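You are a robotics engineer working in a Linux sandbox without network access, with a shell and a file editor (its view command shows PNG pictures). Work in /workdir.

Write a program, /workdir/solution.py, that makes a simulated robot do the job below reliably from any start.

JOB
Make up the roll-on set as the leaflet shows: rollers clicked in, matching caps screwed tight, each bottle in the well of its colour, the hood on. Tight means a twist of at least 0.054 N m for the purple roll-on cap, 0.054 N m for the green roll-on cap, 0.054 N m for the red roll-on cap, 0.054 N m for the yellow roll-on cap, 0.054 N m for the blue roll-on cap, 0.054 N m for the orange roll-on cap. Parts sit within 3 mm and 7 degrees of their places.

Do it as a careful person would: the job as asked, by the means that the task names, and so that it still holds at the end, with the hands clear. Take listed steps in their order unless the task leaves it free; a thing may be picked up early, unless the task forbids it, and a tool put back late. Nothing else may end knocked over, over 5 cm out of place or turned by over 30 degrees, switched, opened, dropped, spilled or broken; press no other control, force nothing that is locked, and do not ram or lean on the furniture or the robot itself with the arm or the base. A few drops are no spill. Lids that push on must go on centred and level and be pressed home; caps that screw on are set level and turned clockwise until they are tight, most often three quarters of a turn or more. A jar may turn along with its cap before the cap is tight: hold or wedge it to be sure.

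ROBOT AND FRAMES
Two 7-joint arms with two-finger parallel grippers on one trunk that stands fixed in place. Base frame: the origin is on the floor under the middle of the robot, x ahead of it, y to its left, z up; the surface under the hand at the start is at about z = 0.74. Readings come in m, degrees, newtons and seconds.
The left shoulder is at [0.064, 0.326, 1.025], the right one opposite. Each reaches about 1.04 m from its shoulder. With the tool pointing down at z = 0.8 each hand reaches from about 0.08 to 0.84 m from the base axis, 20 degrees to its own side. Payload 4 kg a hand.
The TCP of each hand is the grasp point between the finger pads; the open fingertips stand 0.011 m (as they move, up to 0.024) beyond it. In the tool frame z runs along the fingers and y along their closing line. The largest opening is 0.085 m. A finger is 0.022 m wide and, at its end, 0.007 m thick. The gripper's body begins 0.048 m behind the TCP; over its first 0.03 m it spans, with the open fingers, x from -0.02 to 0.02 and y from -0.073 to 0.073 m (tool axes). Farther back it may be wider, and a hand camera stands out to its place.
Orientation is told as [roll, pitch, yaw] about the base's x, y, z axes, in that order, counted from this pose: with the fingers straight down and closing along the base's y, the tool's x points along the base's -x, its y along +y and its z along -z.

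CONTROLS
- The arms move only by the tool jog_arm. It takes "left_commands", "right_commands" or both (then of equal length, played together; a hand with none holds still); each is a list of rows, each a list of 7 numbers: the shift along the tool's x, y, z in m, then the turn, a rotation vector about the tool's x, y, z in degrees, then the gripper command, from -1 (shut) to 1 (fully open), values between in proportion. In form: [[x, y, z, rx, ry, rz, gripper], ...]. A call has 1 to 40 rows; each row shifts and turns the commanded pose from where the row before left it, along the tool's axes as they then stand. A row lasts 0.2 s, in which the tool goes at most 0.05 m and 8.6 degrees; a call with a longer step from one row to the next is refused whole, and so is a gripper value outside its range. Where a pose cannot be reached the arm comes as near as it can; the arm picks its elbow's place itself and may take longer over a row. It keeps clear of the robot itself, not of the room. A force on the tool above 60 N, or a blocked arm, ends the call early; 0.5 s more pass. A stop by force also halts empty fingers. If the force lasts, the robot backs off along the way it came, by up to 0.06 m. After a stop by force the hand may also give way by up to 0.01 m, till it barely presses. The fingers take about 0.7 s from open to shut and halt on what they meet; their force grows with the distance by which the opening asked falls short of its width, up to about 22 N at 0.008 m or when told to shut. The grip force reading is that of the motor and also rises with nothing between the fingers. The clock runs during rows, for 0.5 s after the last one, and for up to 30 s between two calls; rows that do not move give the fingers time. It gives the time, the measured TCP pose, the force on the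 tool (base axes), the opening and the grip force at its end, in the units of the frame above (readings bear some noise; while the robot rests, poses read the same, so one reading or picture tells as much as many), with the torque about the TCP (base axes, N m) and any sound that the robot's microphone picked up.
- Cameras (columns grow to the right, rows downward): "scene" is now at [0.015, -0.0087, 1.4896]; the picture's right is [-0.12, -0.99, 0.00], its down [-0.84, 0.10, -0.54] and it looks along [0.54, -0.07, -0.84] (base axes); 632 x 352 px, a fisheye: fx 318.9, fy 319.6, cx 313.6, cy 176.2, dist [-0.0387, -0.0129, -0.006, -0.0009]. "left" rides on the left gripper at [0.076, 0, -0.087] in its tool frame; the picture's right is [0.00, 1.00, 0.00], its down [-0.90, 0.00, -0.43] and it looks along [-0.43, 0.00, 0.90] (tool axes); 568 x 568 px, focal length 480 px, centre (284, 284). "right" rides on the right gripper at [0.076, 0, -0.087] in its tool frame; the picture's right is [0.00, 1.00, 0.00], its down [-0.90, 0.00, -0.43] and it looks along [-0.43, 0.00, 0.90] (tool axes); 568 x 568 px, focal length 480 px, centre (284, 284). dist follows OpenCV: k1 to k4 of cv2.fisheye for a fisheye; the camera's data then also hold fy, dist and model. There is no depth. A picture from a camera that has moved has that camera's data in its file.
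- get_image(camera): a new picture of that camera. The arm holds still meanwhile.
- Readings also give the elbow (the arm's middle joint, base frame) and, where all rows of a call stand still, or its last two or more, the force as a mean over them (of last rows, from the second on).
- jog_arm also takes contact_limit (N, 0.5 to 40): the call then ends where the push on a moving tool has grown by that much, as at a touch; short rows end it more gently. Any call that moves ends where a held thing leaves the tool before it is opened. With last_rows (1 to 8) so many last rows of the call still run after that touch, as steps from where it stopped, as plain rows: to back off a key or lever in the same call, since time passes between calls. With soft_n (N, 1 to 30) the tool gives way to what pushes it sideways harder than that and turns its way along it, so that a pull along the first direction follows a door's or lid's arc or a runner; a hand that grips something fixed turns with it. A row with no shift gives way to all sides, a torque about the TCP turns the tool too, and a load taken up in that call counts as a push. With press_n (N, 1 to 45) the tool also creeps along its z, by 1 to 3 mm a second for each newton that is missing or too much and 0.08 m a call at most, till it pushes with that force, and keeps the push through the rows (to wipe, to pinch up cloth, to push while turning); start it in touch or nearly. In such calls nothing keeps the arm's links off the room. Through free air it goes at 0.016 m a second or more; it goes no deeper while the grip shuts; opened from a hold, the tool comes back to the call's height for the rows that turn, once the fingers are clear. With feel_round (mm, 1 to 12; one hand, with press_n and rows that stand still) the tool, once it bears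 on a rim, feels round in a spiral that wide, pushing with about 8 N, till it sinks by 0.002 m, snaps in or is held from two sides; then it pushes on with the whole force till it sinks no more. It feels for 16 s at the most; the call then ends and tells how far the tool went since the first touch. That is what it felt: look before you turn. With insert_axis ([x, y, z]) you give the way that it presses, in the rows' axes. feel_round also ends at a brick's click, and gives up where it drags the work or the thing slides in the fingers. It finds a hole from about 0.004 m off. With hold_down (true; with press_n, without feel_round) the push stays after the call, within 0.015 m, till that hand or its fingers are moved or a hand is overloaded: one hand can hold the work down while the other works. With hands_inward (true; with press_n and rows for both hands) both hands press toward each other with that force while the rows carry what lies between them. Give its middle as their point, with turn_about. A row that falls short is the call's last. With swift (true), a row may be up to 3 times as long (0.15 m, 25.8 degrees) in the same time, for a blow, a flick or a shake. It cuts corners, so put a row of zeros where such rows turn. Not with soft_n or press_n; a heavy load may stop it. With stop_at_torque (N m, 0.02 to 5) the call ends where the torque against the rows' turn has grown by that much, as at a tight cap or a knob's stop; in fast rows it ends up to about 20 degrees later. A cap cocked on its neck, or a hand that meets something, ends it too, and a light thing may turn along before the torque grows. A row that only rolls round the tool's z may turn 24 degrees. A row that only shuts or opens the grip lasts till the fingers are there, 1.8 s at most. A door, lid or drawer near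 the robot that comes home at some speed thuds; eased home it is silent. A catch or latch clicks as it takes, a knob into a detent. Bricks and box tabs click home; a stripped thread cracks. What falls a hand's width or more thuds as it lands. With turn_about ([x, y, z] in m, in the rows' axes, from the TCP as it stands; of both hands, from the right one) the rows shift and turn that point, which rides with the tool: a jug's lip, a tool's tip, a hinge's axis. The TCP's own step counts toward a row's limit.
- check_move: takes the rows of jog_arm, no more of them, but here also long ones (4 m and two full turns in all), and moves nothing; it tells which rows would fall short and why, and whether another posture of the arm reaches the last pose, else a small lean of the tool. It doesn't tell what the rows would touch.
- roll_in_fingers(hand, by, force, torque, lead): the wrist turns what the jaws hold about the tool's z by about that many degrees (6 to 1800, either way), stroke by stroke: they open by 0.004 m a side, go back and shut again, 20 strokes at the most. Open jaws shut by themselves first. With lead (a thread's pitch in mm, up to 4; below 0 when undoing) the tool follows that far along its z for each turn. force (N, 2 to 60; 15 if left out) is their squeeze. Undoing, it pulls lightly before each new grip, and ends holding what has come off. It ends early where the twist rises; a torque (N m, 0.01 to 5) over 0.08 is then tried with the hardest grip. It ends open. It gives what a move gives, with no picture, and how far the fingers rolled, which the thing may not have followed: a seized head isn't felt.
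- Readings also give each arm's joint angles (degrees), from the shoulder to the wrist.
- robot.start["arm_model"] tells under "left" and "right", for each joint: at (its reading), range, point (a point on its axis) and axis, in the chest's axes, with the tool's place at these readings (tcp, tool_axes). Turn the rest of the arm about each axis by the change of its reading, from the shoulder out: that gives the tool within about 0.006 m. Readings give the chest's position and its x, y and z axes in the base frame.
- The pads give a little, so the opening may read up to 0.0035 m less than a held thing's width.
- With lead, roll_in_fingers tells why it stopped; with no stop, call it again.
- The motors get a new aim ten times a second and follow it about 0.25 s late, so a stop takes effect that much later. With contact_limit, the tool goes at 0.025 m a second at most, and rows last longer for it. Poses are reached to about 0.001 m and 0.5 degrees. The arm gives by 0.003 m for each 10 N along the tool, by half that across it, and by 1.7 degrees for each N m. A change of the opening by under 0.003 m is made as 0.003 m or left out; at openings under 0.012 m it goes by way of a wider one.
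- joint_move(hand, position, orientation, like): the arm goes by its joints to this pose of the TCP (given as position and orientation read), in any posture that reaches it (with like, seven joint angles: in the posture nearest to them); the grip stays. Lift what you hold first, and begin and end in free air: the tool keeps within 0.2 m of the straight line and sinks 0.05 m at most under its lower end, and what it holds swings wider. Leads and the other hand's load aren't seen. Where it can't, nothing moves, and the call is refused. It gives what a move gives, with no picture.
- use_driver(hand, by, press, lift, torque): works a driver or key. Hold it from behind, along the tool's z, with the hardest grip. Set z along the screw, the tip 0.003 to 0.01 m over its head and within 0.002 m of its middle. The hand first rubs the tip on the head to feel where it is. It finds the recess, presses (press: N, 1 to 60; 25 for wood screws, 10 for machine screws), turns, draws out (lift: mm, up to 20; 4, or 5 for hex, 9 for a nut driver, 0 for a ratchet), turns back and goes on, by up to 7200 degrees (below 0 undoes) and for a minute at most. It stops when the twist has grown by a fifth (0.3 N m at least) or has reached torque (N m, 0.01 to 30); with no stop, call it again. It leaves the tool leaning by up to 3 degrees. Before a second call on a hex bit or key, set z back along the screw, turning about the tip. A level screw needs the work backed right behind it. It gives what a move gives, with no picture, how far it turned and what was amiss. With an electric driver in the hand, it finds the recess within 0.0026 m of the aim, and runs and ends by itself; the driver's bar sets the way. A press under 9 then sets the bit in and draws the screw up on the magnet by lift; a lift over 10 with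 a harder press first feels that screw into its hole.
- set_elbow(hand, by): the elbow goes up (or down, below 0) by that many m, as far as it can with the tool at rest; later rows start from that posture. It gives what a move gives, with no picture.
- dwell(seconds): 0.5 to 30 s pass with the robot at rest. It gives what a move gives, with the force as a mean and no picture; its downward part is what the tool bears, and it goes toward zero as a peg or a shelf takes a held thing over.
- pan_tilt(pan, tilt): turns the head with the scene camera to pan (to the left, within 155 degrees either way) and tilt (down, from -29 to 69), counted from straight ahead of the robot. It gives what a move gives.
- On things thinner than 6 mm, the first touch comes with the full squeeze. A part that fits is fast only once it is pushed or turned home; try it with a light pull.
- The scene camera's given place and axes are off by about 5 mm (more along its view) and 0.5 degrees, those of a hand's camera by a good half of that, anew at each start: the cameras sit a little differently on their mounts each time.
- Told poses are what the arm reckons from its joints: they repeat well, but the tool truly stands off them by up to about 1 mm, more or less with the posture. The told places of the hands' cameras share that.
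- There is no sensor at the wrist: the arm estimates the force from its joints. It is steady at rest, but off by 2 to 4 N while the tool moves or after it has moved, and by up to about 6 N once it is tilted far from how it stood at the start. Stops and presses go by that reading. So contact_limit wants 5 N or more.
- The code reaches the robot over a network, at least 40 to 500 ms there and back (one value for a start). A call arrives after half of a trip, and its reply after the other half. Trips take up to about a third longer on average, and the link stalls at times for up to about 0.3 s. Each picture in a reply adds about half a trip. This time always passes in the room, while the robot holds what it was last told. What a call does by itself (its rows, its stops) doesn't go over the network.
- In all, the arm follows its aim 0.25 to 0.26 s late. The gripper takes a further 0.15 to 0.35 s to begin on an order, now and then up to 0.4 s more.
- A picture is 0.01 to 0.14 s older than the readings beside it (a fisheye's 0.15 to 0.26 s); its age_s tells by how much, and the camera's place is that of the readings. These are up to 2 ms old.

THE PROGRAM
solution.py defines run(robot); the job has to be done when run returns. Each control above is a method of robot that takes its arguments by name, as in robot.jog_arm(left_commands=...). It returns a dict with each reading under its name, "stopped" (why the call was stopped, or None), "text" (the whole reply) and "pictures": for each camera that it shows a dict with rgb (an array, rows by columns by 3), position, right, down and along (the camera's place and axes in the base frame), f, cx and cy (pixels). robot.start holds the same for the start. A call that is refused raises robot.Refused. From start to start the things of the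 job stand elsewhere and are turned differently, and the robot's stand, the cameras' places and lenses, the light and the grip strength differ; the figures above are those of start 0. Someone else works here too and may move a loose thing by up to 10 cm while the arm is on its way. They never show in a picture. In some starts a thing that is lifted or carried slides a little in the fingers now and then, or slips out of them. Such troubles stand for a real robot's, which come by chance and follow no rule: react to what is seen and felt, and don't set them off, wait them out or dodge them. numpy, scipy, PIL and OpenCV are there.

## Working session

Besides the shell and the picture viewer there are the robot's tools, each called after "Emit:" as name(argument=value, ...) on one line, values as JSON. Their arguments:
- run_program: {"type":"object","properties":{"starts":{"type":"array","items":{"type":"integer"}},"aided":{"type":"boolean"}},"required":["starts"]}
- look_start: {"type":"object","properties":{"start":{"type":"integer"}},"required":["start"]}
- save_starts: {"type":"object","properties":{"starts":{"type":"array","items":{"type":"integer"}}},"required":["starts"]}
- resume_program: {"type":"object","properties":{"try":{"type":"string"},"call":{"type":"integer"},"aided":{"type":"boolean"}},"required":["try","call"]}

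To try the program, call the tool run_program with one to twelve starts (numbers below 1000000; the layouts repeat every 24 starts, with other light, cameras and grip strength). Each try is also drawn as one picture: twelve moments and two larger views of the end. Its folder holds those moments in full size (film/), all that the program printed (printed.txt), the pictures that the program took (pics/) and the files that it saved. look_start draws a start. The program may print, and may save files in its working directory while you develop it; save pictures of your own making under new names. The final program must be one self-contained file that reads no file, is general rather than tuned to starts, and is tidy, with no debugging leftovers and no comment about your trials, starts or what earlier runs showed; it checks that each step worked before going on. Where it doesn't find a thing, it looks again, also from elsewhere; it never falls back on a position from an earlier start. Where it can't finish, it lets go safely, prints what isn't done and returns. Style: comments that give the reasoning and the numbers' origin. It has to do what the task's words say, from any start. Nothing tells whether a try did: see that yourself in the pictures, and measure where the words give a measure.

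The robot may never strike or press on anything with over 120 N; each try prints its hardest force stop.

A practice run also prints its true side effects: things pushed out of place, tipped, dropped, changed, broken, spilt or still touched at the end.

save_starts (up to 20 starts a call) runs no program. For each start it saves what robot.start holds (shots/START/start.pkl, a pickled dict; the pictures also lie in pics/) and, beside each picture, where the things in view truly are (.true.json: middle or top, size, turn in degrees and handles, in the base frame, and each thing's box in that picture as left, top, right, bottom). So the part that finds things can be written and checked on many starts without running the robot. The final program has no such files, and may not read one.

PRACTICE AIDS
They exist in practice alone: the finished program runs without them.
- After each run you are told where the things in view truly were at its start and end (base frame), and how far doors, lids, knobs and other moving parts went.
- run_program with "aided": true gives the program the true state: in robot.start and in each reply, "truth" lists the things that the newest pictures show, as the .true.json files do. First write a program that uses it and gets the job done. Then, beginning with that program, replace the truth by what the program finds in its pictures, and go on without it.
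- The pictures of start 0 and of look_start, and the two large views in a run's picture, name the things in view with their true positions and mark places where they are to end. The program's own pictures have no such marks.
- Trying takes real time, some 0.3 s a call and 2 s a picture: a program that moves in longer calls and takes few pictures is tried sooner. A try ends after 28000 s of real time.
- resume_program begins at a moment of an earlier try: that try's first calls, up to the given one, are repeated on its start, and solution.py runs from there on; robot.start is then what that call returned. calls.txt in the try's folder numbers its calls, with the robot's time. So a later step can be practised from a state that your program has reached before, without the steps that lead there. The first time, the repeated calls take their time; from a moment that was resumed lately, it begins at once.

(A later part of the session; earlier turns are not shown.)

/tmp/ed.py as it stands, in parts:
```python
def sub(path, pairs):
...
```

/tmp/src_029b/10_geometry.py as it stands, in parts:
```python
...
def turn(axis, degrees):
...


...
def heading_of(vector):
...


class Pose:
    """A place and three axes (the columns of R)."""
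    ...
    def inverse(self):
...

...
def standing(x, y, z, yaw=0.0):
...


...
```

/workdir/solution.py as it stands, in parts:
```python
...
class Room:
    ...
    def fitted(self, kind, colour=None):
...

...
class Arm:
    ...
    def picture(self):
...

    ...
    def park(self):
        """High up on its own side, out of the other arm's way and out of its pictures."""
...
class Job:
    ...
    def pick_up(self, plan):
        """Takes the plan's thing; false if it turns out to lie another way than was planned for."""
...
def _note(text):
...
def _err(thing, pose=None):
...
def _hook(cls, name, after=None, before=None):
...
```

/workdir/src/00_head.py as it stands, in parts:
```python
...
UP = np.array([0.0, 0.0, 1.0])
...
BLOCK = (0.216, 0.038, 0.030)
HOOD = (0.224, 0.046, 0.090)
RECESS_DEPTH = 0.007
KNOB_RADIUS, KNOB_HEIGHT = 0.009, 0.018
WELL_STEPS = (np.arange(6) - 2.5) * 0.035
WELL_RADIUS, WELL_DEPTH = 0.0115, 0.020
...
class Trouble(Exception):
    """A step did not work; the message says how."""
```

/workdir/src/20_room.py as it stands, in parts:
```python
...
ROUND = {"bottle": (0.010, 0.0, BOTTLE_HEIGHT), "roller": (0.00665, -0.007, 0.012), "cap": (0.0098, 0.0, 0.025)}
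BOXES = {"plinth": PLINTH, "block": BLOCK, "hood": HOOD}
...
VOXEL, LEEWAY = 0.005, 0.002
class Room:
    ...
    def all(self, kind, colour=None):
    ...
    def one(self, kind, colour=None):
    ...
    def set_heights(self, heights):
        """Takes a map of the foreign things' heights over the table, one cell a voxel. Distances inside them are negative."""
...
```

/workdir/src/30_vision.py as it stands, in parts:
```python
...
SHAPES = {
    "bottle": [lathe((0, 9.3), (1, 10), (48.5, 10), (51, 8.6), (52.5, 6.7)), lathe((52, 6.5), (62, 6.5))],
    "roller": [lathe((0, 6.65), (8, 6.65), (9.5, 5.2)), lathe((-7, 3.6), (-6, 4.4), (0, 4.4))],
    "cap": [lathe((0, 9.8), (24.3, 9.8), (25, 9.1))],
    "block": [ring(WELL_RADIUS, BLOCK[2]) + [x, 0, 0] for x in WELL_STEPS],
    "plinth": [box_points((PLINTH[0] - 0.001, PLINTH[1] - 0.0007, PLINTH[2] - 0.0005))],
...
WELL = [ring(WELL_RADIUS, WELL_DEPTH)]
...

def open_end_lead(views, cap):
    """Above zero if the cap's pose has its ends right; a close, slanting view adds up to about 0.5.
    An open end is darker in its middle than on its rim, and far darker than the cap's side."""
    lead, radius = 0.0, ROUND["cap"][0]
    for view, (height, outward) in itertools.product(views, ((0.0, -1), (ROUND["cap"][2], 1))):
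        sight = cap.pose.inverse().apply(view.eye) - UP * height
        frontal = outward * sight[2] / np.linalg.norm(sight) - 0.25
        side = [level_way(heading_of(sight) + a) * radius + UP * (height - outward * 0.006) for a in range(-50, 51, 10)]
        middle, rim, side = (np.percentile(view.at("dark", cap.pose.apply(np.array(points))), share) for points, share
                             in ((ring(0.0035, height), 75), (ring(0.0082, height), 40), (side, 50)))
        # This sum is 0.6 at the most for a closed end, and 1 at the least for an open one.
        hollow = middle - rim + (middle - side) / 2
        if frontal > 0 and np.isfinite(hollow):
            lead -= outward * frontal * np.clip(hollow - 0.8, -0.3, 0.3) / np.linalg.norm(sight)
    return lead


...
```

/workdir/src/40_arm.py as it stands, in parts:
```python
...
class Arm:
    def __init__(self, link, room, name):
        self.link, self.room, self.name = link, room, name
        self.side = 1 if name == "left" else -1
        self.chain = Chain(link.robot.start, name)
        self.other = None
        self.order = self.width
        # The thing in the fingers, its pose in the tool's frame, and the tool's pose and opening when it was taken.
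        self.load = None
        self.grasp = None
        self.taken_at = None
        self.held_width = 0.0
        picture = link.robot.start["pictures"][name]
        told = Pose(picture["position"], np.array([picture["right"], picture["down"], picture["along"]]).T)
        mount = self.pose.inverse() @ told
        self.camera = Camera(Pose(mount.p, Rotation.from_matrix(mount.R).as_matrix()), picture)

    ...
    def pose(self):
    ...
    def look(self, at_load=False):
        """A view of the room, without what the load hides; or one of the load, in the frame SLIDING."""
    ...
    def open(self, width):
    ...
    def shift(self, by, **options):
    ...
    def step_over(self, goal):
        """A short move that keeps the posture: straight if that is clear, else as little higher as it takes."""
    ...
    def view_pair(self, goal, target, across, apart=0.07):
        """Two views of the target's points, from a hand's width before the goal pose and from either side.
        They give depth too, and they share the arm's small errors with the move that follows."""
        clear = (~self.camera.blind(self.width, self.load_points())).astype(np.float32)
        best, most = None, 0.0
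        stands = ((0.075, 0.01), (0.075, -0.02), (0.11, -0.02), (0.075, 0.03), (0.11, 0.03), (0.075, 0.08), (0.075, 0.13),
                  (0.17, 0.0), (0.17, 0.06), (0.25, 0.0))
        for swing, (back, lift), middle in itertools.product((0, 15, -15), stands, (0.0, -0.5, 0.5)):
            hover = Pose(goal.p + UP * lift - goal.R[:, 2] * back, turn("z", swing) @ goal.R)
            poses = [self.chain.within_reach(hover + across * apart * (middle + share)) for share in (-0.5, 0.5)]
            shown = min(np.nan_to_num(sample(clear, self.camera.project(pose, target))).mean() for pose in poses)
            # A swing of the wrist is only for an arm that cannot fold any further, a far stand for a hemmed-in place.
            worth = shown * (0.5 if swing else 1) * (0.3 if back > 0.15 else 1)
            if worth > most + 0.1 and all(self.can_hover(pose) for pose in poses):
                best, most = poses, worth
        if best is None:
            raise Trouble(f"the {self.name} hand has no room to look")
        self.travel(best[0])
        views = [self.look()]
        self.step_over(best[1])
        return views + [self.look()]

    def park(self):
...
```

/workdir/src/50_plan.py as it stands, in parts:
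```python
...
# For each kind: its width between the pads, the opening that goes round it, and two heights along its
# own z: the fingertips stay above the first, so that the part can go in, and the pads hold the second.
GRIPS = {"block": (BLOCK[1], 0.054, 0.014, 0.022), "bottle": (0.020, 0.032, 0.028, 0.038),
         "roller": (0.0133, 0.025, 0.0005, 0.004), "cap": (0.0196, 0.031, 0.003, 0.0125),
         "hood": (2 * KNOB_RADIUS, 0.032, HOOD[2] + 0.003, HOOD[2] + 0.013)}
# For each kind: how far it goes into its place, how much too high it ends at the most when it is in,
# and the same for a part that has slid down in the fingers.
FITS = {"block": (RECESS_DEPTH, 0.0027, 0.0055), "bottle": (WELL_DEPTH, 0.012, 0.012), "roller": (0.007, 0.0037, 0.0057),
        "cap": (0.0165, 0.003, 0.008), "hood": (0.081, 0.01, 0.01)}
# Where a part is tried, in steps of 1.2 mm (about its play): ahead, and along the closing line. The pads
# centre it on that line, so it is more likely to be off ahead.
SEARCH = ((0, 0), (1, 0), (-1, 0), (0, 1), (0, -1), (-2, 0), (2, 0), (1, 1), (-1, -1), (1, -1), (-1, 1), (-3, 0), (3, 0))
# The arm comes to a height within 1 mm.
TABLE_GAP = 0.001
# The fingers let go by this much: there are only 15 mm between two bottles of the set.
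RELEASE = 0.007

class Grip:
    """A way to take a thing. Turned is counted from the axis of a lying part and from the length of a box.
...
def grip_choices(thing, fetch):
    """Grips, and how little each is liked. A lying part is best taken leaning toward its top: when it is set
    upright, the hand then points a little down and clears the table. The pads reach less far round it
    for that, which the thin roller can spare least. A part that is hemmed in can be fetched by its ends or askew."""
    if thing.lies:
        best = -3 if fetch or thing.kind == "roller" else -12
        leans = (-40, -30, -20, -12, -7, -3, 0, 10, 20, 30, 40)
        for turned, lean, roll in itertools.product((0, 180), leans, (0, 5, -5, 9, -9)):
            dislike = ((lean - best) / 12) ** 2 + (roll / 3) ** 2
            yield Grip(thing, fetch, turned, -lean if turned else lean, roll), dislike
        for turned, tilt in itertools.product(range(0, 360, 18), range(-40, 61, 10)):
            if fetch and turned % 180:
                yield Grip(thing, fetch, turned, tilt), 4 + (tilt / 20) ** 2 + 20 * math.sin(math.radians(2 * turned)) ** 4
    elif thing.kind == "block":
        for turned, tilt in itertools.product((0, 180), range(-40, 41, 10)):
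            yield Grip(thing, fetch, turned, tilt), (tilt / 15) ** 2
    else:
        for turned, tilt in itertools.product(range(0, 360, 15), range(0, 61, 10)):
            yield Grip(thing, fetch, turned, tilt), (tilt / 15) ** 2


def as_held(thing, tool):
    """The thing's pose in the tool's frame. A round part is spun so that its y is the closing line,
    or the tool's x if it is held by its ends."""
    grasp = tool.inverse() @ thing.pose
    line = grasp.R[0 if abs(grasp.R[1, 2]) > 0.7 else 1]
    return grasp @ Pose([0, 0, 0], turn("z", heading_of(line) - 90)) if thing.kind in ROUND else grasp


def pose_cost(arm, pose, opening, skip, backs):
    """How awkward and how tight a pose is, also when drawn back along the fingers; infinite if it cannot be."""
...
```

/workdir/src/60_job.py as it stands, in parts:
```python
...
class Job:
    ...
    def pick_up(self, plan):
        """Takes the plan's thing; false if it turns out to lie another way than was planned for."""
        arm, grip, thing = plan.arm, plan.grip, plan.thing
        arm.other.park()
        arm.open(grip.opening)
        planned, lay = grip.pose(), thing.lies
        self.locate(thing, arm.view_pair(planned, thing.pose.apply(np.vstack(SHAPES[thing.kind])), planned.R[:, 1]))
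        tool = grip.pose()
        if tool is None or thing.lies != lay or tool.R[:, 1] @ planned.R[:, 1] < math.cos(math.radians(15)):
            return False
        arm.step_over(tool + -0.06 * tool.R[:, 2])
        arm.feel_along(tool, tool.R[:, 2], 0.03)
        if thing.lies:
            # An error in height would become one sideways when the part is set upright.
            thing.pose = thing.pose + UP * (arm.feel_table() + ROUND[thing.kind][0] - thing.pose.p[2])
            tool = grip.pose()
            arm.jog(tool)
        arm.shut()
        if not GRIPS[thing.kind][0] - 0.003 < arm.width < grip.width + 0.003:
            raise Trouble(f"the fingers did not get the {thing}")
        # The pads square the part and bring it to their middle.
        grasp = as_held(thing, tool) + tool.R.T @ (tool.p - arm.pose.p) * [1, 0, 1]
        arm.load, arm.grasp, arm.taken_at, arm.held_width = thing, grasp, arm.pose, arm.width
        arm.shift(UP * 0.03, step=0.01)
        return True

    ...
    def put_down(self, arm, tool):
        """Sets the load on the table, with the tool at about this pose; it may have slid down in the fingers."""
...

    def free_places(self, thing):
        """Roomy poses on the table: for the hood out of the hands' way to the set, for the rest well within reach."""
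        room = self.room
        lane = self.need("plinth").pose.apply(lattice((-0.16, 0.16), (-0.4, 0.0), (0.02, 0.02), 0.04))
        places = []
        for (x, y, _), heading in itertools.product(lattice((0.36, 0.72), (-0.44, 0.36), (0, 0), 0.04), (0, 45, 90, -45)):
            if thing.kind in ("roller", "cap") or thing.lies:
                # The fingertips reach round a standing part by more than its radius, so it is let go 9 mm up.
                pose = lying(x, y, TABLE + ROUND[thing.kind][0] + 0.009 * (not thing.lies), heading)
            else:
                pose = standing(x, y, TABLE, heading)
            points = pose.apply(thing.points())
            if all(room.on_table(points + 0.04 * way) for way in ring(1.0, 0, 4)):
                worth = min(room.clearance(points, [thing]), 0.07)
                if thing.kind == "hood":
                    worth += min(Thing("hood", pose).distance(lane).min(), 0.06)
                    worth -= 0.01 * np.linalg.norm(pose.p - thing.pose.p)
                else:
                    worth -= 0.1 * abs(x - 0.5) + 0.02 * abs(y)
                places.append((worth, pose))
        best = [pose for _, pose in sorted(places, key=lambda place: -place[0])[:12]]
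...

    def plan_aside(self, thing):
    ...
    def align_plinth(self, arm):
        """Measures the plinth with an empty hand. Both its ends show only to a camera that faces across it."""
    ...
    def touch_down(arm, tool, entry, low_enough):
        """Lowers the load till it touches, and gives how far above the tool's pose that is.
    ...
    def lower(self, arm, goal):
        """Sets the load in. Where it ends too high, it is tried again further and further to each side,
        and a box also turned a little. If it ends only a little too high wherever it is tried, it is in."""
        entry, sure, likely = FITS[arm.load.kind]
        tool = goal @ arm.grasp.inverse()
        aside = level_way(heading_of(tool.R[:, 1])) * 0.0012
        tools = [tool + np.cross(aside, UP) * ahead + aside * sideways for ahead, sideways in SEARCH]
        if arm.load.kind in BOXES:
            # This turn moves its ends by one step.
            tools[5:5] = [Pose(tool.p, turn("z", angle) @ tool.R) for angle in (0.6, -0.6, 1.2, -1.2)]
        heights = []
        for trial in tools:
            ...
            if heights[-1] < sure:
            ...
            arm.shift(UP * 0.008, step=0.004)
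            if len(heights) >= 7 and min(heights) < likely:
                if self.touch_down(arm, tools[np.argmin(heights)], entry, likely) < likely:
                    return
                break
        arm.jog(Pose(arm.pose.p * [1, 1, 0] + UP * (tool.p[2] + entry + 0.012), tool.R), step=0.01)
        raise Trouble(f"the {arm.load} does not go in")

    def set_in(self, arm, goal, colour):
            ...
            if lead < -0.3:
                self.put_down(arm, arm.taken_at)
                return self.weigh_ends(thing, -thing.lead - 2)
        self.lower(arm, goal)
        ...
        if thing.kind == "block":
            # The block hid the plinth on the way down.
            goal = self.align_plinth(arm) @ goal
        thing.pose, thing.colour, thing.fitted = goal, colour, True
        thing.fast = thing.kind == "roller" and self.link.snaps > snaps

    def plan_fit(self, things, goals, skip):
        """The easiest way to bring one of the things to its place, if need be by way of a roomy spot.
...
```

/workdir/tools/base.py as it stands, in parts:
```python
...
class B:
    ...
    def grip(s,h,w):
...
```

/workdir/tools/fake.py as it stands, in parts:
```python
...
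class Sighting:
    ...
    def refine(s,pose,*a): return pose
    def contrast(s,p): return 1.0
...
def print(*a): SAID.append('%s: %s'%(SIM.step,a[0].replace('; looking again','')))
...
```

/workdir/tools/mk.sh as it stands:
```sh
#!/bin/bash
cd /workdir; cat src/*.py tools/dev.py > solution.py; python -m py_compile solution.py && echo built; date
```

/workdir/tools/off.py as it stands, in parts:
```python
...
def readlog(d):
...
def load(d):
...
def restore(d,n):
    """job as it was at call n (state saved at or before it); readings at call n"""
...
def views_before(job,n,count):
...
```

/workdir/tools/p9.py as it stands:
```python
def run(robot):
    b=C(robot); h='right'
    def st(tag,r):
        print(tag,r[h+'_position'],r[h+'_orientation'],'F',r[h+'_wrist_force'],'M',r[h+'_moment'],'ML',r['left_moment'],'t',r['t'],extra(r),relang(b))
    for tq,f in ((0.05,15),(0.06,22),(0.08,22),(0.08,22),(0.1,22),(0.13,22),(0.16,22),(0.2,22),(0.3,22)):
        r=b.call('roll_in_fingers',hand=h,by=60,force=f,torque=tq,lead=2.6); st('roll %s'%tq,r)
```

View /tmp/m.png

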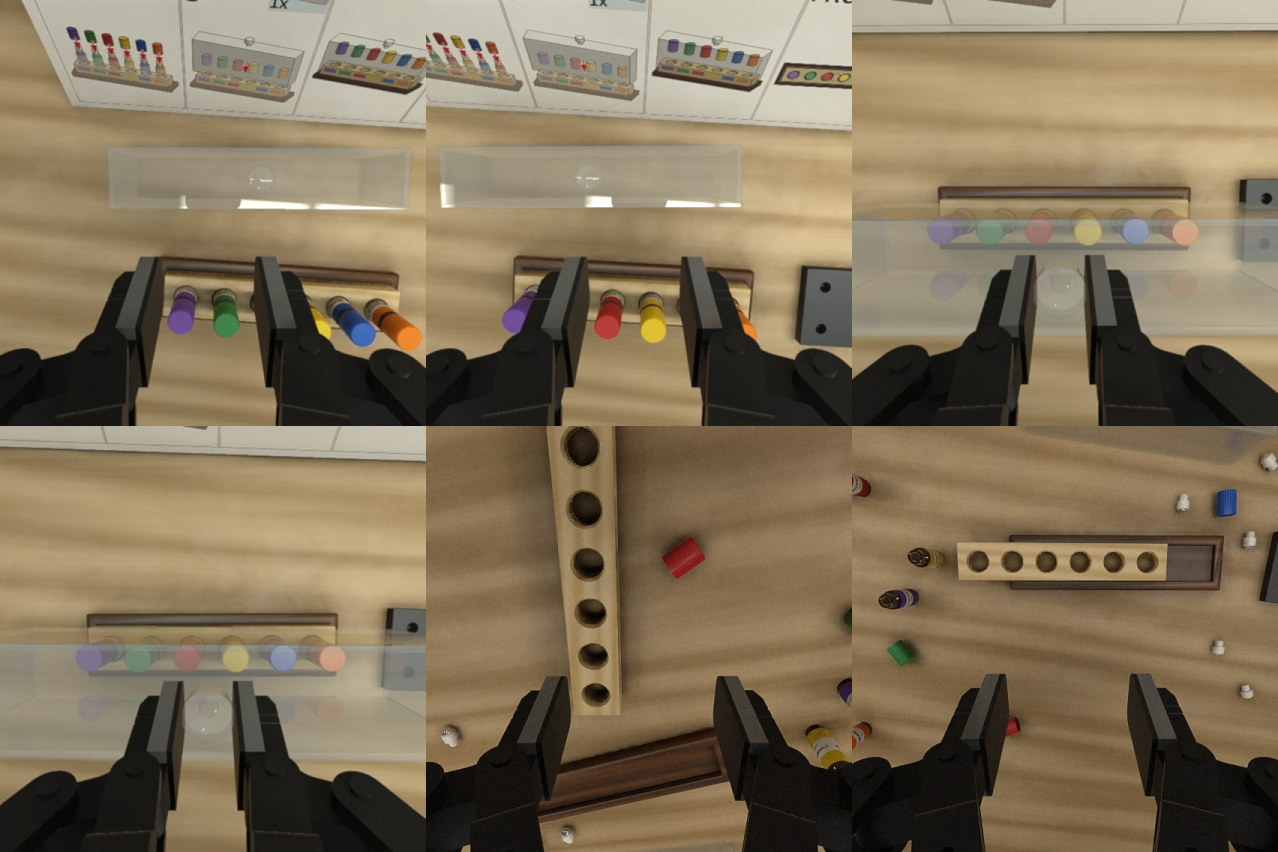

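```bash
cd /workdir; export OMP_NUM_THREADS=1; for f in runs/02[0-7]*/notes.txt runs/03*/notes.txt; do awk -v f=$f '/^fit /{k=$2;s=""} /  down/{s=s" "$3} /lowered/{v=$NF; gsub(/\]/,"",v); n=split(s,a," "); if (k!="hood" && (v+0>2.2|| n>2)) out=out" "k":"s";"} END{if(out)print substr(f,6,11),out}' $f; done | cut -c1-230; python - <<'E'
exec(open('/workdir/tools/off.py').read())
L=readlog('031_start47')
for a,b in ((107,123),(285,301)):
    for n in range(a,b):
        r=L[n][2]; print(n,L[n][0][:5],r['right_position'],r['right_wrist_force'],r['right_moment'],r['right_width'])
E
```

```text
020_start9/  roller:; roller:;
021_start10  bottle:; roller:; roller:;
021_start5/  roller:;
021_start9/  roller:; roller:; roller:;
022_start2/  bottle:; roller:; roller:;
022_start3/  roller:;
022_start4/  roller:;
022_start8/  roller:; roller:; roller:;
022_start9/  roller:;
026_start12  roller: 3.1;
026_start13  bottle: 2.4; roller: 3.2; roller: 2.6;
026_start15  roller: 2.6; roller: 3.7 3.2; roller: 2.4; roller: 2.3;
027_start1/  block: 2.3;
027_start15  bottle: 3.1; roller: 2.7; roller: 2.3;
027_start20  roller: 2.7; roller: 9.1 3.6; cap: 2.4; cap: 2.6;
030_start57  roller: 3.2;
031_start45  roller: 3.9 4.1 3.9 3.9 4.0 4.1 9.7 4.0; roller: 2.4;
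031_start47  block: 3.0 2.6; bottle: 5.4; bottle: 4.4; bottle: 2.6;
107 jog_a [0.4545, -0.0515, 0.7764] [-0.4, 0.8, 0.9] [-0.08, 0.01, -0.01] 0.0544
108 jog_a [0.4546, -0.0516, 0.7765] [-0.7, 1.1, 0.0] [-0.26, -0.11, 0.0] 0.0381
109 jog_a [0.455, -0.0513, 0.8072] [0.6, 0.6, -4.0] [-0.19, 0.28, 0.0] 0.0381
110 jog_a [0.4548, -0.0518, 0.8668] [-0.4, 0.9, -0.5] [-0.21, -0.06, -0.11] 0.0381
111 joint [0.6598, -0.088, 0.8648] [-1.7, 0.0, -1.3] [-0.13, -0.19, 0.0] 0.0381
112 jog_a [0.6587, -0.0869, 0.8209] [-0.9, -0.1, -1.2] [-0.05, -0.12, 0.05] 0.0381
113 jog_a [0.6593, -0.0879, 0.8025] [-0.3, -0.8, -2.0] [-0.01, 0.06, -0.06] 0.0381
114 jog_a [0.6591, -0.088, 0.7967] [-0.7, 0.2, -1.0] [-0.18, -0.02, 0.06] 0.0381
115 jog_a [0.6603, -0.0877, 0.7959] [-1.6, 0.7, -1.6] [-0.24, -0.21, 0.06] 0.0381
116 jog_a [0.6585, -0.0871, 0.7931] [-0.8, 1.4, 1.2] [-0.33, -0.2, 0.1] 0.0381
117 jog_a [0.6599, -0.0881, 0.7927] [-1.1, 1.4, 1.3] [-0.34, -0.08, 0.1] 0.0381
118 jog_a [0.6585, -0.0871, 0.7928] [0.0, 0.1, 0.7] [-0.08, 0.07, 0.07] 0.0381
119 jog_a [0.6596, -0.0878, 0.7931] [-1.2, 0.0, 0.9] [-0.14, -0.08, 0.09] 0.0381
120 jog_a [0.6598, -0.0877, 0.7937] [-0.6, -0.5, 0.6] [-0.06, -0.07, -0.01] 0.0381
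121 jog_a [0.6601, -0.0876, 0.7881] [-0.6, 0.3, 2.8] [-0.07, 0.05, -0.01] 0.0381
122 jog_a [0.6596, -0.0877, 0.7881] [-0.5, 0.3, 2.6] [-0.1, 0.05, 0.08] 0.0381
285 jog_a [0.4544, -0.0512, 0.7771] [-0.6, -0.3, 0.8] [-0.1, -0.07, 0.05] 0.0544
286 jog_a [0.4546, -0.0511, 0.7773] [-0.5, -0.5, 1.1] [-0.09, -0.01, 0.11] 0.0384
287 jog_a [0.454, -0.0507, 0.8077] [0.4, 0.8, -2.9] [-0.13, 0.02, -0.14] 0.0384
288 jog_a [0.4545, -0.0515, 0.8668] [-1.6, -0.1, -2.3] [-0.06, -0.32, -0.05] 0.0384
289 joint [0.6591, -0.0851, 0.8656] [-1.8, -0.4, -0.9] [-0.21, -0.27, 0.05] 0.0384
290 jog_a [0.6592, -0.0861, 0.8211] [-0.9, -1.0, -2.2] [0.09, -0.05, 0.0] 0.0384
291 jog_a [0.6591, -0.0846, 0.8022] [-1.4, 1.0, -1.0] [-0.39, -0.09, 0.01] 0.0384
292 jog_a [0.6593, -0.0857, 0.7978] [-1.8, 0.8, -0.8] [-0.15, -0.15, -0.07] 0.0384
293 jog_a [0.6585, -0.0859, 0.7954] [-1.2, 0.5, 0.0] [-0.18, -0.25, 0.04] 0.0384
294 jog_a [0.6596, -0.0854, 0.7936] [-1.6, -0.9, 0.2] [-0.1, -0.26, 0.01] 0.0384
295 jog_a [0.6585, -0.0857, 0.7936] [-1.2, -0.6, -1.2] [-0.05, -0.24, -0.06] 0.0384
296 jog_a [0.6596, -0.0856, 0.793] [-1.2, -0.6, -0.9] [0.01, -0.09, -0.17] 0.0384
297 jog_a [0.6586, -0.0845, 0.7937] [-0.4, -1.1, -1.8] [0.08, 0.08, -0.07] 0.0384
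298 jog_a [0.6596, -0.0856, 0.7934] [-0.9, -0.2, -1.6] [-0.09, 0.05, -0.01] 0.0384
299 jog_a [0.6601, -0.0857, 0.7911] [-0.8, -0.3, 0.5] [-0.13, -0.17, 0.06] 0.0381
300 jog_a [0.659, -0.0856, 0.7866] [-0.1, 0.6, 1.3] [-0.16, -0.07, 0.16] 0.0381
```

```bash
cd /workdir; export OMP_NUM_THREADS=1; cp -r src /tmp/src_031; cat > /tmp/p8.py <<'E'
exec(open('/workdir/tools/off.py').read())
import re
def readlog(d,_r=readlog,N=420):
    out=[]
    with open(f'/workdir/runs/{d}/log.pkl','rb') as f:
        for _ in range(N): out.append(pickle.load(f))
    return out
for d in sys.argv[1:]:
    txt=open(f'/workdir/runs/{d}/notes.txt').read(); n=int(re.search(r'fit bottle \w+  \(call (\d+)',txt).group(1))
    job=restore(d,n); V=views_before(job,n,2); b=job.room.one('block')
    f=Sighting(V,SHAPES['block'],'dark').refine(b.pose,0.002,1.0)
    print(d,np.round(1000*(f.p-b.pose.p),1),round(f.yaw-b.pose.yaw,2),[round(Sighting(V,[s],'dark').contrast(f),2) for s in SHAPES['block']],
      'raised end',[round(Sighting(V,[s],'dark').contrast(f+UP*0.006),2) for s in SHAPES['block'][::5]],
      'shift35',[round(Sighting(V,[s],'dark').contrast(f+f.R[:,0]*k),2) for s,k in zip(SHAPES['block'][::5],(-0.035,0.035))],flush=True)
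E
(python /tmp/p8.py 030_start41 030_start51 030_start52 030_start55 030_start57 030_start59 > /tmp/o1.txt 2>&1 &); python /tmp/p8.py 031_start45 031_start46 031_start47 031_start50 031_start53 031_start58; sleep 2; cat /tmp/o1.txt
```

```text
031_start45 [ 0.1 -0.3  0. ] -0.29 [0.61, 0.65, 0.66, 0.68, 0.62, 0.6] raised end [0.39, 0.29] shift35 [-0.1, -0.26]
031_start46 [0.3 0.5 0. ] -0.09 [0.61, 0.65, 0.63, 0.61, 0.64, 0.61] raised end [0.48, 0.43] shift35 [-0.06, 0.03]
031_start47 [-4.1 -0.7  0. ] -1.25 [-0.0, -0.05, -0.01, -0.05, -0.07, -0.02] raised end [-0.13, 0.02] shift35 [0.01, -0.0]
031_start50 [-0.   0.3  0. ] -0.18 [0.75, 0.78, 0.76, 0.74, 0.74, 0.69] raised end [0.54, 0.44] shift35 [-0.06, 0.02]
031_start53 [0.1 0.2 0. ] -0.14 [0.65, 0.69, 0.69, 0.7, 0.66, 0.63] raised end [0.48, 0.43] shift35 [-0.04, -0.01]
031_start58 [0.3 0.1 0. ] -0.18 [0.71, 0.76, 0.75, 0.73, 0.73, 0.73] raised end [0.49, 0.43] shift35 [-0.04, 0.01]
030_start41 [ 0.6 -0.1  0. ] -0.1 [0.76, 0.81, 0.76, 0.74, 0.76, 0.71] raised end [0.57, 0.42] shift35 [-0.03, -0.02]
030_start51 [-0.1 -0.   0. ] -0.27 [0.81, 0.94, 0.89, 0.85, 0.83, 0.76] raised end [0.65, 0.57] shift35 [-0.07, -0.02]
030_start52 [0.1 0.4 0. ] -0.16 [0.75, 0.83, 0.8, 0.81, 0.77, 0.72] raised end [0.54, 0.5] shift35 [-0.06, -0.02]
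030_start55 [-0.4  0.2  0. ] 0.0 [0.64, 0.7, 0.65, 0.68, 0.69, 0.65] raised end [0.46, 0.45] shift35 [0.01, -0.01]
030_start57 [-0.2  0.   0. ] 0.01 [0.71, 0.71, 0.75, 0.77, 0.69, 0.68] raised end [0.47, 0.38] shift35 [-0.11, -0.09]
030_start59 [0.3 0.2 0. ] -0.19 [0.63, 0.65, 0.66, 0.66, 0.62, 0.58] raised end [0.37, 0.28] shift35 [-0.05, -0.03]
```

```bash
cd /workdir; export OMP_NUM_THREADS=1; python - <<'E'
s=open('/tmp/p8.py').read()
i=s.index("    f=Sighting"); s=s[:i]+'''    out=[]
    for dz in (0,-0.006):
      for x in WELL_STEPS[::5]:
        p=b.pose@Pose([x,0,BLOCK[2]-WELL_DEPTH+dz]); sg=Sighting(V,WELL,'dark'); f=sg.refine(p,0.003,0.0,0.004); out.append((np.round(1000*(f.p-p.p),1).tolist(),round(sg.contrast(f),2)))
    print(d,out,flush=True)
'''
open('/tmp/p9.py','w').write(s)
E
(python /tmp/p9.py 030_start41 030_start51 030_start52 030_start55 030_start57 030_start59 > /tmp/o1.txt 2>&1 &); python /tmp/p9.py 031_start45 031_start46 031_start47 031_start50 031_start53 031_start58; sleep 2; cat /tmp/o1.txt
```

```text
031_start45 [([0.3, 0.1, -1.3], 0.57), ([-0.3, -0.3, -0.4], 0.64), ([0.3, 0.1, 4.2], 0.57), ([-0.3, -0.6, 4.9], 0.65)]
031_start46 [([0.5, 0.5, 0.7], 0.57), ([0.1, 0.4, -0.1], 0.62), ([0.5, 0.6, 6.2], 0.57), ([0.1, 0.2, 4.6], 0.63)]
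031_start47 [([0.4, 5.2, -1.3], -0.06), ([-2.8, 0.2, 2.8], -0.03), ([0.0, 5.5, 2.3], -0.05), ([-4.1, -3.5, 1.4], -0.02)]
031_start50 [([0.3, 0.5, -0.6], 0.69), ([-0.3, 0.2, -3.4], 0.76), ([0.1, 0.6, 4.8], 0.7), ([-0.4, -0.0, 1.6], 0.77)]
031_start53 [([0.2, 0.1, -1.8], 0.63), ([-0.1, 0.3, -2.0], 0.65), ([0.1, 0.2, 3.4], 0.64), ([-0.2, 0.0, 2.3], 0.65)]
031_start58 [([0.2, 0.3, -2.4], 0.72), ([-0.0, 0.0, -0.8], 0.77), ([0.2, 0.5, 2.8], 0.72), ([-0.1, -0.4, 0.9], 0.81)]
030_start41 [([0.8, -0.2, 0.1], 0.73), ([0.4, 0.2, 0.4], 0.73), ([0.7, -0.1, 5.4], 0.74), ([0.4, -0.1, 5.5], 0.75)]
030_start51 [([0.7, -0.6, 1.8], 0.82), ([-0.5, 0.6, -0.9], 0.86), ([0.7, -0.7, 7.2], 0.83), ([-0.6, 0.5, 4.4], 0.86)]
030_start52 [([0.3, 0.2, -0.8], 0.73), ([-0.1, 0.9, 1.1], 0.78), ([0.4, 0.3, 4.3], 0.74), ([-0.2, 0.6, 4.9], 0.79)]
030_start55 [([-0.3, 0.1, 0.3], 0.59), ([-0.4, 1.3, 2.4], 0.64), ([-0.4, 0.2, 5.7], 0.59), ([-0.3, 0.8, 5.5], 0.64)]
030_start57 [([0.0, -0.1, -0.1], 0.68), ([-0.1, 0.3, 1.2], 0.7), ([-0.0, -0.1, 5.6], 0.68), ([-0.1, -0.3, 6.0], 0.69)]
030_start59 [([0.3, 1.1, -1.8], 0.61), ([0.1, 0.3, 0.4], 0.65), ([0.3, 1.2, 3.9], 0.61), ([0.1, 0.0, 5.9], 0.66)]
```

```bash
cd /workdir; export OMP_NUM_THREADS=1; cat > /tmp/e34.py <<'E'
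exec(open('/tmp/ed.py').read())
sub('src/00_head.py',[("KNOB_RADIUS, KNOB_HEIGHT = 0.009, 0.018\n","KNOB_HEIGHT = 0.018\n")])
sub('src/50_plan.py',[
('''# own z: the fingertips stay above the first, so that the part can go in, and the pads hold the second.
''','''# own z: the fingertips stay above the first, so that the part can go in, and the pads hold the second.
# The hood is taken by its walls: its knob is a ball, which turns between the pads and leaves them after a short slide.
'''),
('''"hood": (2 * KNOB_RADIUS, 0.032, HOOD[2] + 0.003, HOOD[2] + 0.013)}''','''"hood": (HOOD[1], 0.072, HOOD[2] - 0.035, HOOD[2] - 0.014)}'''),
('''FITS = {"block": (RECESS_DEPTH, 0.0027, 0.0055),''','''FITS = {"block": (RECESS_DEPTH, 0.002, 0.0055),'''),
('''"hood": (0.081, 0.01, 0.01)}''','''"hood": (0.081, 0.012, 0.019)}'''),
('''(-1, 1), (-3, 0), (3, 0))
''','''(-1, 1), (-3, 0), (3, 0))
# A box is also turned, by so much that its ends move by steps.
BOX_SEARCH = ((0, 0, 0), (0, 1, 0), (0, -1, 0), (1, 0, 0), (-1, 0, 0), (0, 0, 1), (0, 0, -1), (0, 1, 1), (0, -1, -1),
              (0, 1, -1), (0, -1, 1), (2, 0, 0), (-2, 0, 0), (0, 2, 0), (0, -2, 0), (0, 0, 2), (0, 0, -2))
'''),
('''    elif thing.kind == "block":
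''','''    elif thing.kind == "hood":
        # A far one is reached only by a hand that leans toward the robot, across the hood's length.
        for turned, tilt, roll in itertools.product((0, 180), range(0, 31, 10), range(-20, 21, 4)):
            yield Grip(thing, fetch, turned, tilt, roll), (tilt / 20) ** 2 + (roll / 8) ** 2
    elif thing.kind == "block":
'''),
('''    """The thing's pose in the tool's frame. A round part is spun so that its y is the closing line,
    or the tool's x if it is held by its ends."""
    grasp = tool.inverse() @ thing.pose
    line = grasp.R[0 if abs(grasp.R[1, 2]) > 0.7 else 1]
    return grasp @ Pose([0, 0, 0], turn("z", heading_of(line) - 90)) if thing.kind in ROUND else grasp
''','''    """The thing's pose in the tool's frame. The pads tip a box till its walls lie flat on them.
    A round part is spun so that its y is the closing line, or the tool's x if it is held by its ends."""
    grasp = tool.inverse() @ thing.pose
    if thing.kind in BOXES:
        held = UP * GRIPS[thing.kind][3]
        return grasp @ Pose(held, turn("x", math.degrees(math.atan(grasp.R[1, 2] / grasp.R[1, 1])))) @ Pose(-held)
    line = grasp.R[0 if abs(grasp.R[1, 2]) > 0.7 else 1]
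    return grasp @ Pose([0, 0, 0], turn("z", heading_of(line) - 90))
'''),
])
sub('src/40_arm.py',[
('''        self.held_width = 0.0
''','''        self.held_width = 0.0
        self.last_pair = []
'''),
('''        views = [self.look()]
        self.step_over(best[1])
        return views + [self.look()]
''','''        first = self.look()
        self.step_over(best[1])
        self.last_pair = [first, self.look()]
        return self.last_pair
''')])
sub('src/30_vision.py',[
('''def open_end_lead(views, cap):
''','''def is_seated(views, block):
    """Whether both end wells show where a block at this pose has them. One that is shifted by a well's
    step lacks one, and the rim of the recess holds an end 7 mm up."""
    sighting = Sighting(views, WELL, "dark")
    wells = [block @ Pose([x, 0, BLOCK[2] - WELL_DEPTH]) for x in WELL_STEPS[[0, -1]]]
    found = [sighting.refine(well, 0.003, 0.0, 0.004) for well in wells]
    return all(sighting.contrast(seen) > 0.25 and (seen.p - well.p)[2] < 0.003 and np.hypot(*(seen.p - well.p)[:2]) < 0.0025
               for seen, well in zip(found, wells))


def open_end_lead(views, cap):
''')])
sub('src/60_job.py',[
('''        if not GRIPS[thing.kind][0] - 0.003 < arm.width < grip.width + 0.003:
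''','''        # A box reads wider in a leaning hand until it is lifted and can tip.
        askew = 0.0006 * abs(grip.roll) * (thing.kind in BOXES)
        if not GRIPS[thing.kind][0] - 0.003 < arm.width < grip.width + 0.003 + askew:
'''),
('''thing, grasp, arm.pose, arm.width
''','''thing, grasp, arm.pose, min(arm.width, grip.width)
'''),
('''    def free_places(self, thing):
''','''    def put_back(self, arm):
        """Sets the load down where it came from. A box that the pads have tipped would not stand there, and goes to a roomy spot."""
        tools = [arm.taken_at]
        if arm.load.kind in BOXES and abs(arm.taken_at.R[2, 1]) > 0.03:
            tools = [place @ arm.grasp.inverse() for place in self.free_places(arm.load)]
        self.put_down(arm, min(tools, key=lambda tool: pose_cost(arm, tool, arm.width + RELEASE, [arm.load], (0.0, 0.06))))

    def free_places(self, thing):
'''),
('''                self.put_down(arm, arm.taken_at)
                return self.weigh_ends''','''                self.put_back(arm)
                return self.weigh_ends'''),
('''                    self.put_down(arm, arm.taken_at)
                elif''','''                    self.put_back(arm)
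                elif'''),
('''        tools = [tool + np.cross(aside, UP) * ahead + aside * sideways for ahead, sideways in SEARCH]
        if arm.load.kind in BOXES:
            # This turn moves its ends by one step.
            tools[5:5] = [Pose(tool.p, turn("z", angle) @ tool.R) for angle in (0.6, -0.6, 1.2, -1.2)]
''','''        steps = BOX_SEARCH if arm.load.kind in BOXES else [(*step, 0) for step in SEARCH]
        tools = [Pose(tool.p + np.cross(aside, UP) * ahead + aside * sideways, turn("z", 0.6 * spin) @ tool.R)
                 for ahead, sideways, spin in steps]
'''),
('''            if len(heights) >= 7 and min(heights) < likely:
                if self.touch_down(arm, tools[np.argmin(heights)], entry, likely) < likely:
                    return
                break
''','''            if len(heights) >= 7 and min(heights) < likely:
                best = np.argmin(heights)
                heights[best] = self.touch_down(arm, tools[best], entry, likely)
                if heights[best] < likely:
                    return
                arm.shift(UP * 0.008, step=0.004)
'''),
('''        """Sets the load in. Where it ends too high, it is tried again further and further to each side,
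        and a box also turned a little. If it ends only a little too high wherever it is tried, it is in."""
''','''        """Sets the load in. Where it ends too high, it is tried again further and further to each side.
        If it ends only a little too high at the best of seven places, and does so twice, it is in."""
'''),
('''            # The block hid the plinth on the way down.
            goal = self.align_plinth(arm) @ goal
''','''            # The block hid the plinth on the way down, and an end on the rim tips it without a firm touch.
            goal = self.align_plinth(arm) @ goal
            if not is_seated(arm.last_pair, goal):
                self.room.dropped.add("block")
                raise Trouble("the block is not seated")
'''),
])
E
python /tmp/e34.py; grep -n "KNOB" src/*.py; cat > /tmp/p10.py <<'E'
exec(open('/workdir/tools/off.py').read())
import re
def readlog(d):
    with open(f'/workdir/runs/{d}/log.pkl','rb') as f: return [pickle.load(f)]
for d in sys.argv[1:]:
    txt=open(f'/workdir/runs/{d}/notes.txt').read()
    for which,n in (('first',int(re.search(r'fit bottle \w+  \(call (\d+)',txt).group(1))),('last',int(re.search(r'fit hood \w+  \(call (\d+)',txt).group(1)))):
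        job=restore(d,n); room=job.room; h=room.one('hood'); room.set_heights((room.foreign<0).sum(2)*VOXEL)
        if which=='first': p=job.plan_aside(h)
        else:
            seat=job.seat('hood',None); p=job.plan_fit([h],[seat,seat@standing(0,0,0,180)],[t for t in room.things if t.fitted])
        print(d,which,np.round(h.pose.p[:2],2),round(h.pose.yaw),'set',np.round(room.one('plinth').pose.p[:2],2),round(p.cost,1),p.grip and (p.arm.name,p.grip.turned,p.grip.tilt,p.grip.roll,p.aside),flush=True)
E
(python /tmp/p10.py 030_start51 030_start52 030_start55 030_start57 030_start59 027_start15 026_start13 023_start6 > /tmp/o1.txt 2>&1 &); python /tmp/p10.py 031_start45 031_start46 031_start50 031_start53 031_start58 028_start23 027_start18 027_start19 027_start20; sleep 3; cat /tmp/o1.txt
```

```text
src/00_head.py:26:KNOB_HEIGHT = 0.018
src/20_room.py:55:            knob = np.linalg.norm(own - UP * (HOOD[2] + KNOB_HEIGHT / 2), axis=1) - KNOB_HEIGHT * 0.8
031_start45 first [ 0.71 -0.09] -99 set [ 0.6  -0.11] 0.0 ('right', 0, 0, 0, True)
031_start45 last [ 0.71 -0.09] -99 set [ 0.61 -0.11] 0.0 ('right', 0, 0, 0, False)
031_start46 first [ 0.79 -0.  ] -87 set [ 0.68 -0.04] 3.3 ('right', 180, 20, -12, True)
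031_start46 last [ 0.79 -0.  ] -86 set [ 0.68 -0.04] 4.2 ('left', 0, 20, 12, False)
031_start50 first [ 0.76 -0.05] -100 set [ 0.68 -0.04] 1.2 ('right', 180, 10, -4, True)
031_start50 last [ 0.76 -0.05] -100 set [ 0.68 -0.04] 1.3 ('right', 180, 10, -4, False)
031_start53 first [ 0.74 -0.02] -81 set [0.63 0.  ] 1.0 ('right', 0, 0, 8, True)
031_start53 last [ 0.74 -0.02] -81 set [0.63 0.  ] 1.0 ('right', 0, 0, 8, False)
031_start58 first [ 0.74 -0.09] -90 set [ 0.63 -0.09] 4.1 ('right', 180, 20, 4, True)
031_start58 last [ 0.74 -0.09] -90 set [ 0.63 -0.09] 0.3 ('right', 0, 0, 4, False)
028_start23 first [ 0.8  -0.08] -92 set [ 0.66 -0.09] 2.5 ('right', 180, 10, -12, True)
028_start23 last [ 0.8  -0.08] -92 set [ 0.66 -0.09] 2.8 ('right', 180, 10, -12, False)
027_start18 first [ 0.75 -0.01] -88 set [ 0.62 -0.  ] 1.3 ('left', 0, 10, 8, True)
027_start18 last [ 0.74 -0.01] -88 set [ 0.62 -0.  ] 1.5 ('left', 0, 10, 8, False)
027_start19 first [ 0.72 -0.02] -100 set [0.62 0.01] 0.4 ('right', 180, 10, 0, True)
027_start19 last [ 0.72 -0.02] -100 set [0.63 0.01] 0.5 ('right', 0, 0, 4, False)
027_start20 first [ 0.76 -0.05] -88 set [ 0.6  -0.03] 1.3 ('right', 180, 20, -4, True)
027_start20 last [ 0.76 -0.05] -88 set [ 0.62 -0.03] 1.5 ('right', 180, 10, -8, False)
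030_start51 first [ 0.75 -0.08] -93 set [ 0.64 -0.08] 0.5 ('right', 180, 10, -4, True)
030_start51 last [ 0.75 -0.08] -93 set [ 0.64 -0.08] 0.8 ('right', 180, 10, -4, False)
030_start52 first [ 0.74 -0.09] -87 set [ 0.61 -0.09] 0.3 ('right', 0, 0, 4, True)
030_start52 last [0.52 0.24] 0 set [ 0.61 -0.09] 0.0 ('left', 0, 0, 0, False)
030_start55 first [0.75 0.06] -88 set [0.63 0.01] 0.6 ('left', 0, 10, 4, True)
030_start55 last [0.56 0.32] -45 set [0.63 0.02] 0.0 ('left', 0, 0, 0, False)
030_start57 first [ 0.41 -0.25] -87 set [ 0.63 -0.16] 0.0 ('left', 0, 0, 0, True)
030_start57 last [0.36 0.16] 45 set [ 0.62 -0.16] 0.0 ('right', 0, 0, 0, False)
030_start59 first [ 0.76 -0.14] -86 set [ 0.67 -0.12] 0.5 ('right', 180, 10, -4, True)
030_start59 last [ 0.76 -0.14] -86 set [ 0.68 -0.12] 0.5 ('right', 0, 0, 4, False)
027_start15 first [ 0.84 -0.09] -90 set [ 0.7  -0.07] 5.0 ('right', 180, 20, -16, True)
027_start15 last [ 0.84 -0.09] -90 set [ 0.7  -0.07] 5.7 ('right', 180, 10, -16, False)
026_start13 first [ 0.79 -0.11] -89 set [ 0.68 -0.08] 1.7 ('right', 180, 10, -8, True)
026_start13 last [ 0.79 -0.11] -89 set [ 0.68 -0.08] 1.9 ('right', 180, 10, -8, False)
023_start6 first [ 0.83 -0.12] -88 set [ 0.73 -0.07] 4.4 ('right', 180, 10, -16, True)
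023_start6 last [ 0.83 -0.12] -88 set [ 0.73 -0.07] 6.0 ('right', 180, 20, -16, False)
```

```bash
cd /workdir; cat tools/mode_drop.py | head -30; cat > tools/mode_hood.py <<'E'

# ---- hood practice: block, then the hood on and off
def _inhand(arm, tag):
    arm.picture(); _note('  %s [%d] w=%.4f %s' % (tag, REC.n, arm.width, _err(arm.load, arm.pose @ arm.grasp)))
hue_match = lambda v, t: 1.0
_aim0 = Job.aim
def _aim(s, arm, goal, colour):
    r = _aim0(s, arm, goal, colour); _inhand(arm, 'above'); return r
Job.aim = _aim
_hook(Job, 'pick_up', lambda s, r, p: r and _inhand(p.arm, 'lifted'))
_CYC = [0]
def _steps(s):
    if not s.room.fitted('block'): return [('fit', 'block', None)]
    if not s.room.fitted('hood'): return [('fit', 'hood', None)]
    return [('off', 'hood', None)] if _CYC[0] < 2 else []
Job.open_steps = _steps
def _off(s, kind, colour):
    _CYC[0] += 1; h = s.room.one('hood'); a = s.arms[0]; a.other.park(); s.align_plinth(a)
    _note('off: ' + str([(t['name'][-6:], t['centre'], t['yaw'], t.get('tilt')) for t in REC.truth if any(k in t['name'] for k in ('hood', 'block', 'plinth'))]))
    h.fitted = False; s.room.dropped.add('hood'); s.shake = 1.0 + _CYC[0]
    pl = s.plan_aside(h)
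    if s.pick_up(pl):
        pl.arm.shift(UP * 0.03, step=0.01)
        s.put_down(pl.arm, pl.goal @ pl.arm.grasp.inverse()); h.pose = pl.goal
Job.off = _off
E
sh tools/mk.sh; cat tools/mode_hood.py >> solution.py; python -m py_compile solution.py
```

```text
# ---- development only: let go of parts in mid-air, to practise the recovery
_D = dict(left=None, rng=None, done=set())
_P = dict(block=1.0, bottle=0.4, roller=0.3, cap=0.25, hood=0.8)
def _armed(job, r, plan):
    if _D['rng'] is None: _D['rng'] = np.random.default_rng(int(abs(REC.start['left_position'][0] * 1e4 + REC.start['right_position'][1] * 1e6)))
    key = job.open_steps()[0], plan.thing.kind
    _D['left'] = None
    if r and key not in _D['done'] and not plan.aside:
        _D['done'].add(key)
        if _D['rng'].random() < _P[plan.thing.kind]: _D['left'] = int(_D['rng'].integers(2 if plan.thing.kind == 'block' else 1, 3 if plan.thing.kind == 'hood' else 4))
_hook(Job, 'pick_up', _armed)
_rr = Arm.run_rows
def _rows(self, rows, **options):
    if self.load and _D['left'] is not None and len(rows) >= 3:
        _D['left'] -= 1
        if _D['left'] <= 0:
            _D['left'] = None
            _note('  INDUCED DROP [%d] %s at %s' % (REC.n, self.load, np.round(1000 * (self.pose @ self.grasp).p)))
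            g = 2 * (self.width + 0.014) / FULL_OPENING - 1
            self.link.call('jog_arm', **{self.name + '_commands': [[float(v) for v in r] + [g] for r in rows] + [[0] * 6 + [g]] * 3})
            return _rr(self, [[0] * 6])
    return _rr(self, rows, **options)
Arm.run_rows = _rows
def _skip(job, kind, colour): job.room.fitted(kind, colour).fast = True
Job.tighten = _skip
built
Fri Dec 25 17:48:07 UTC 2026
```

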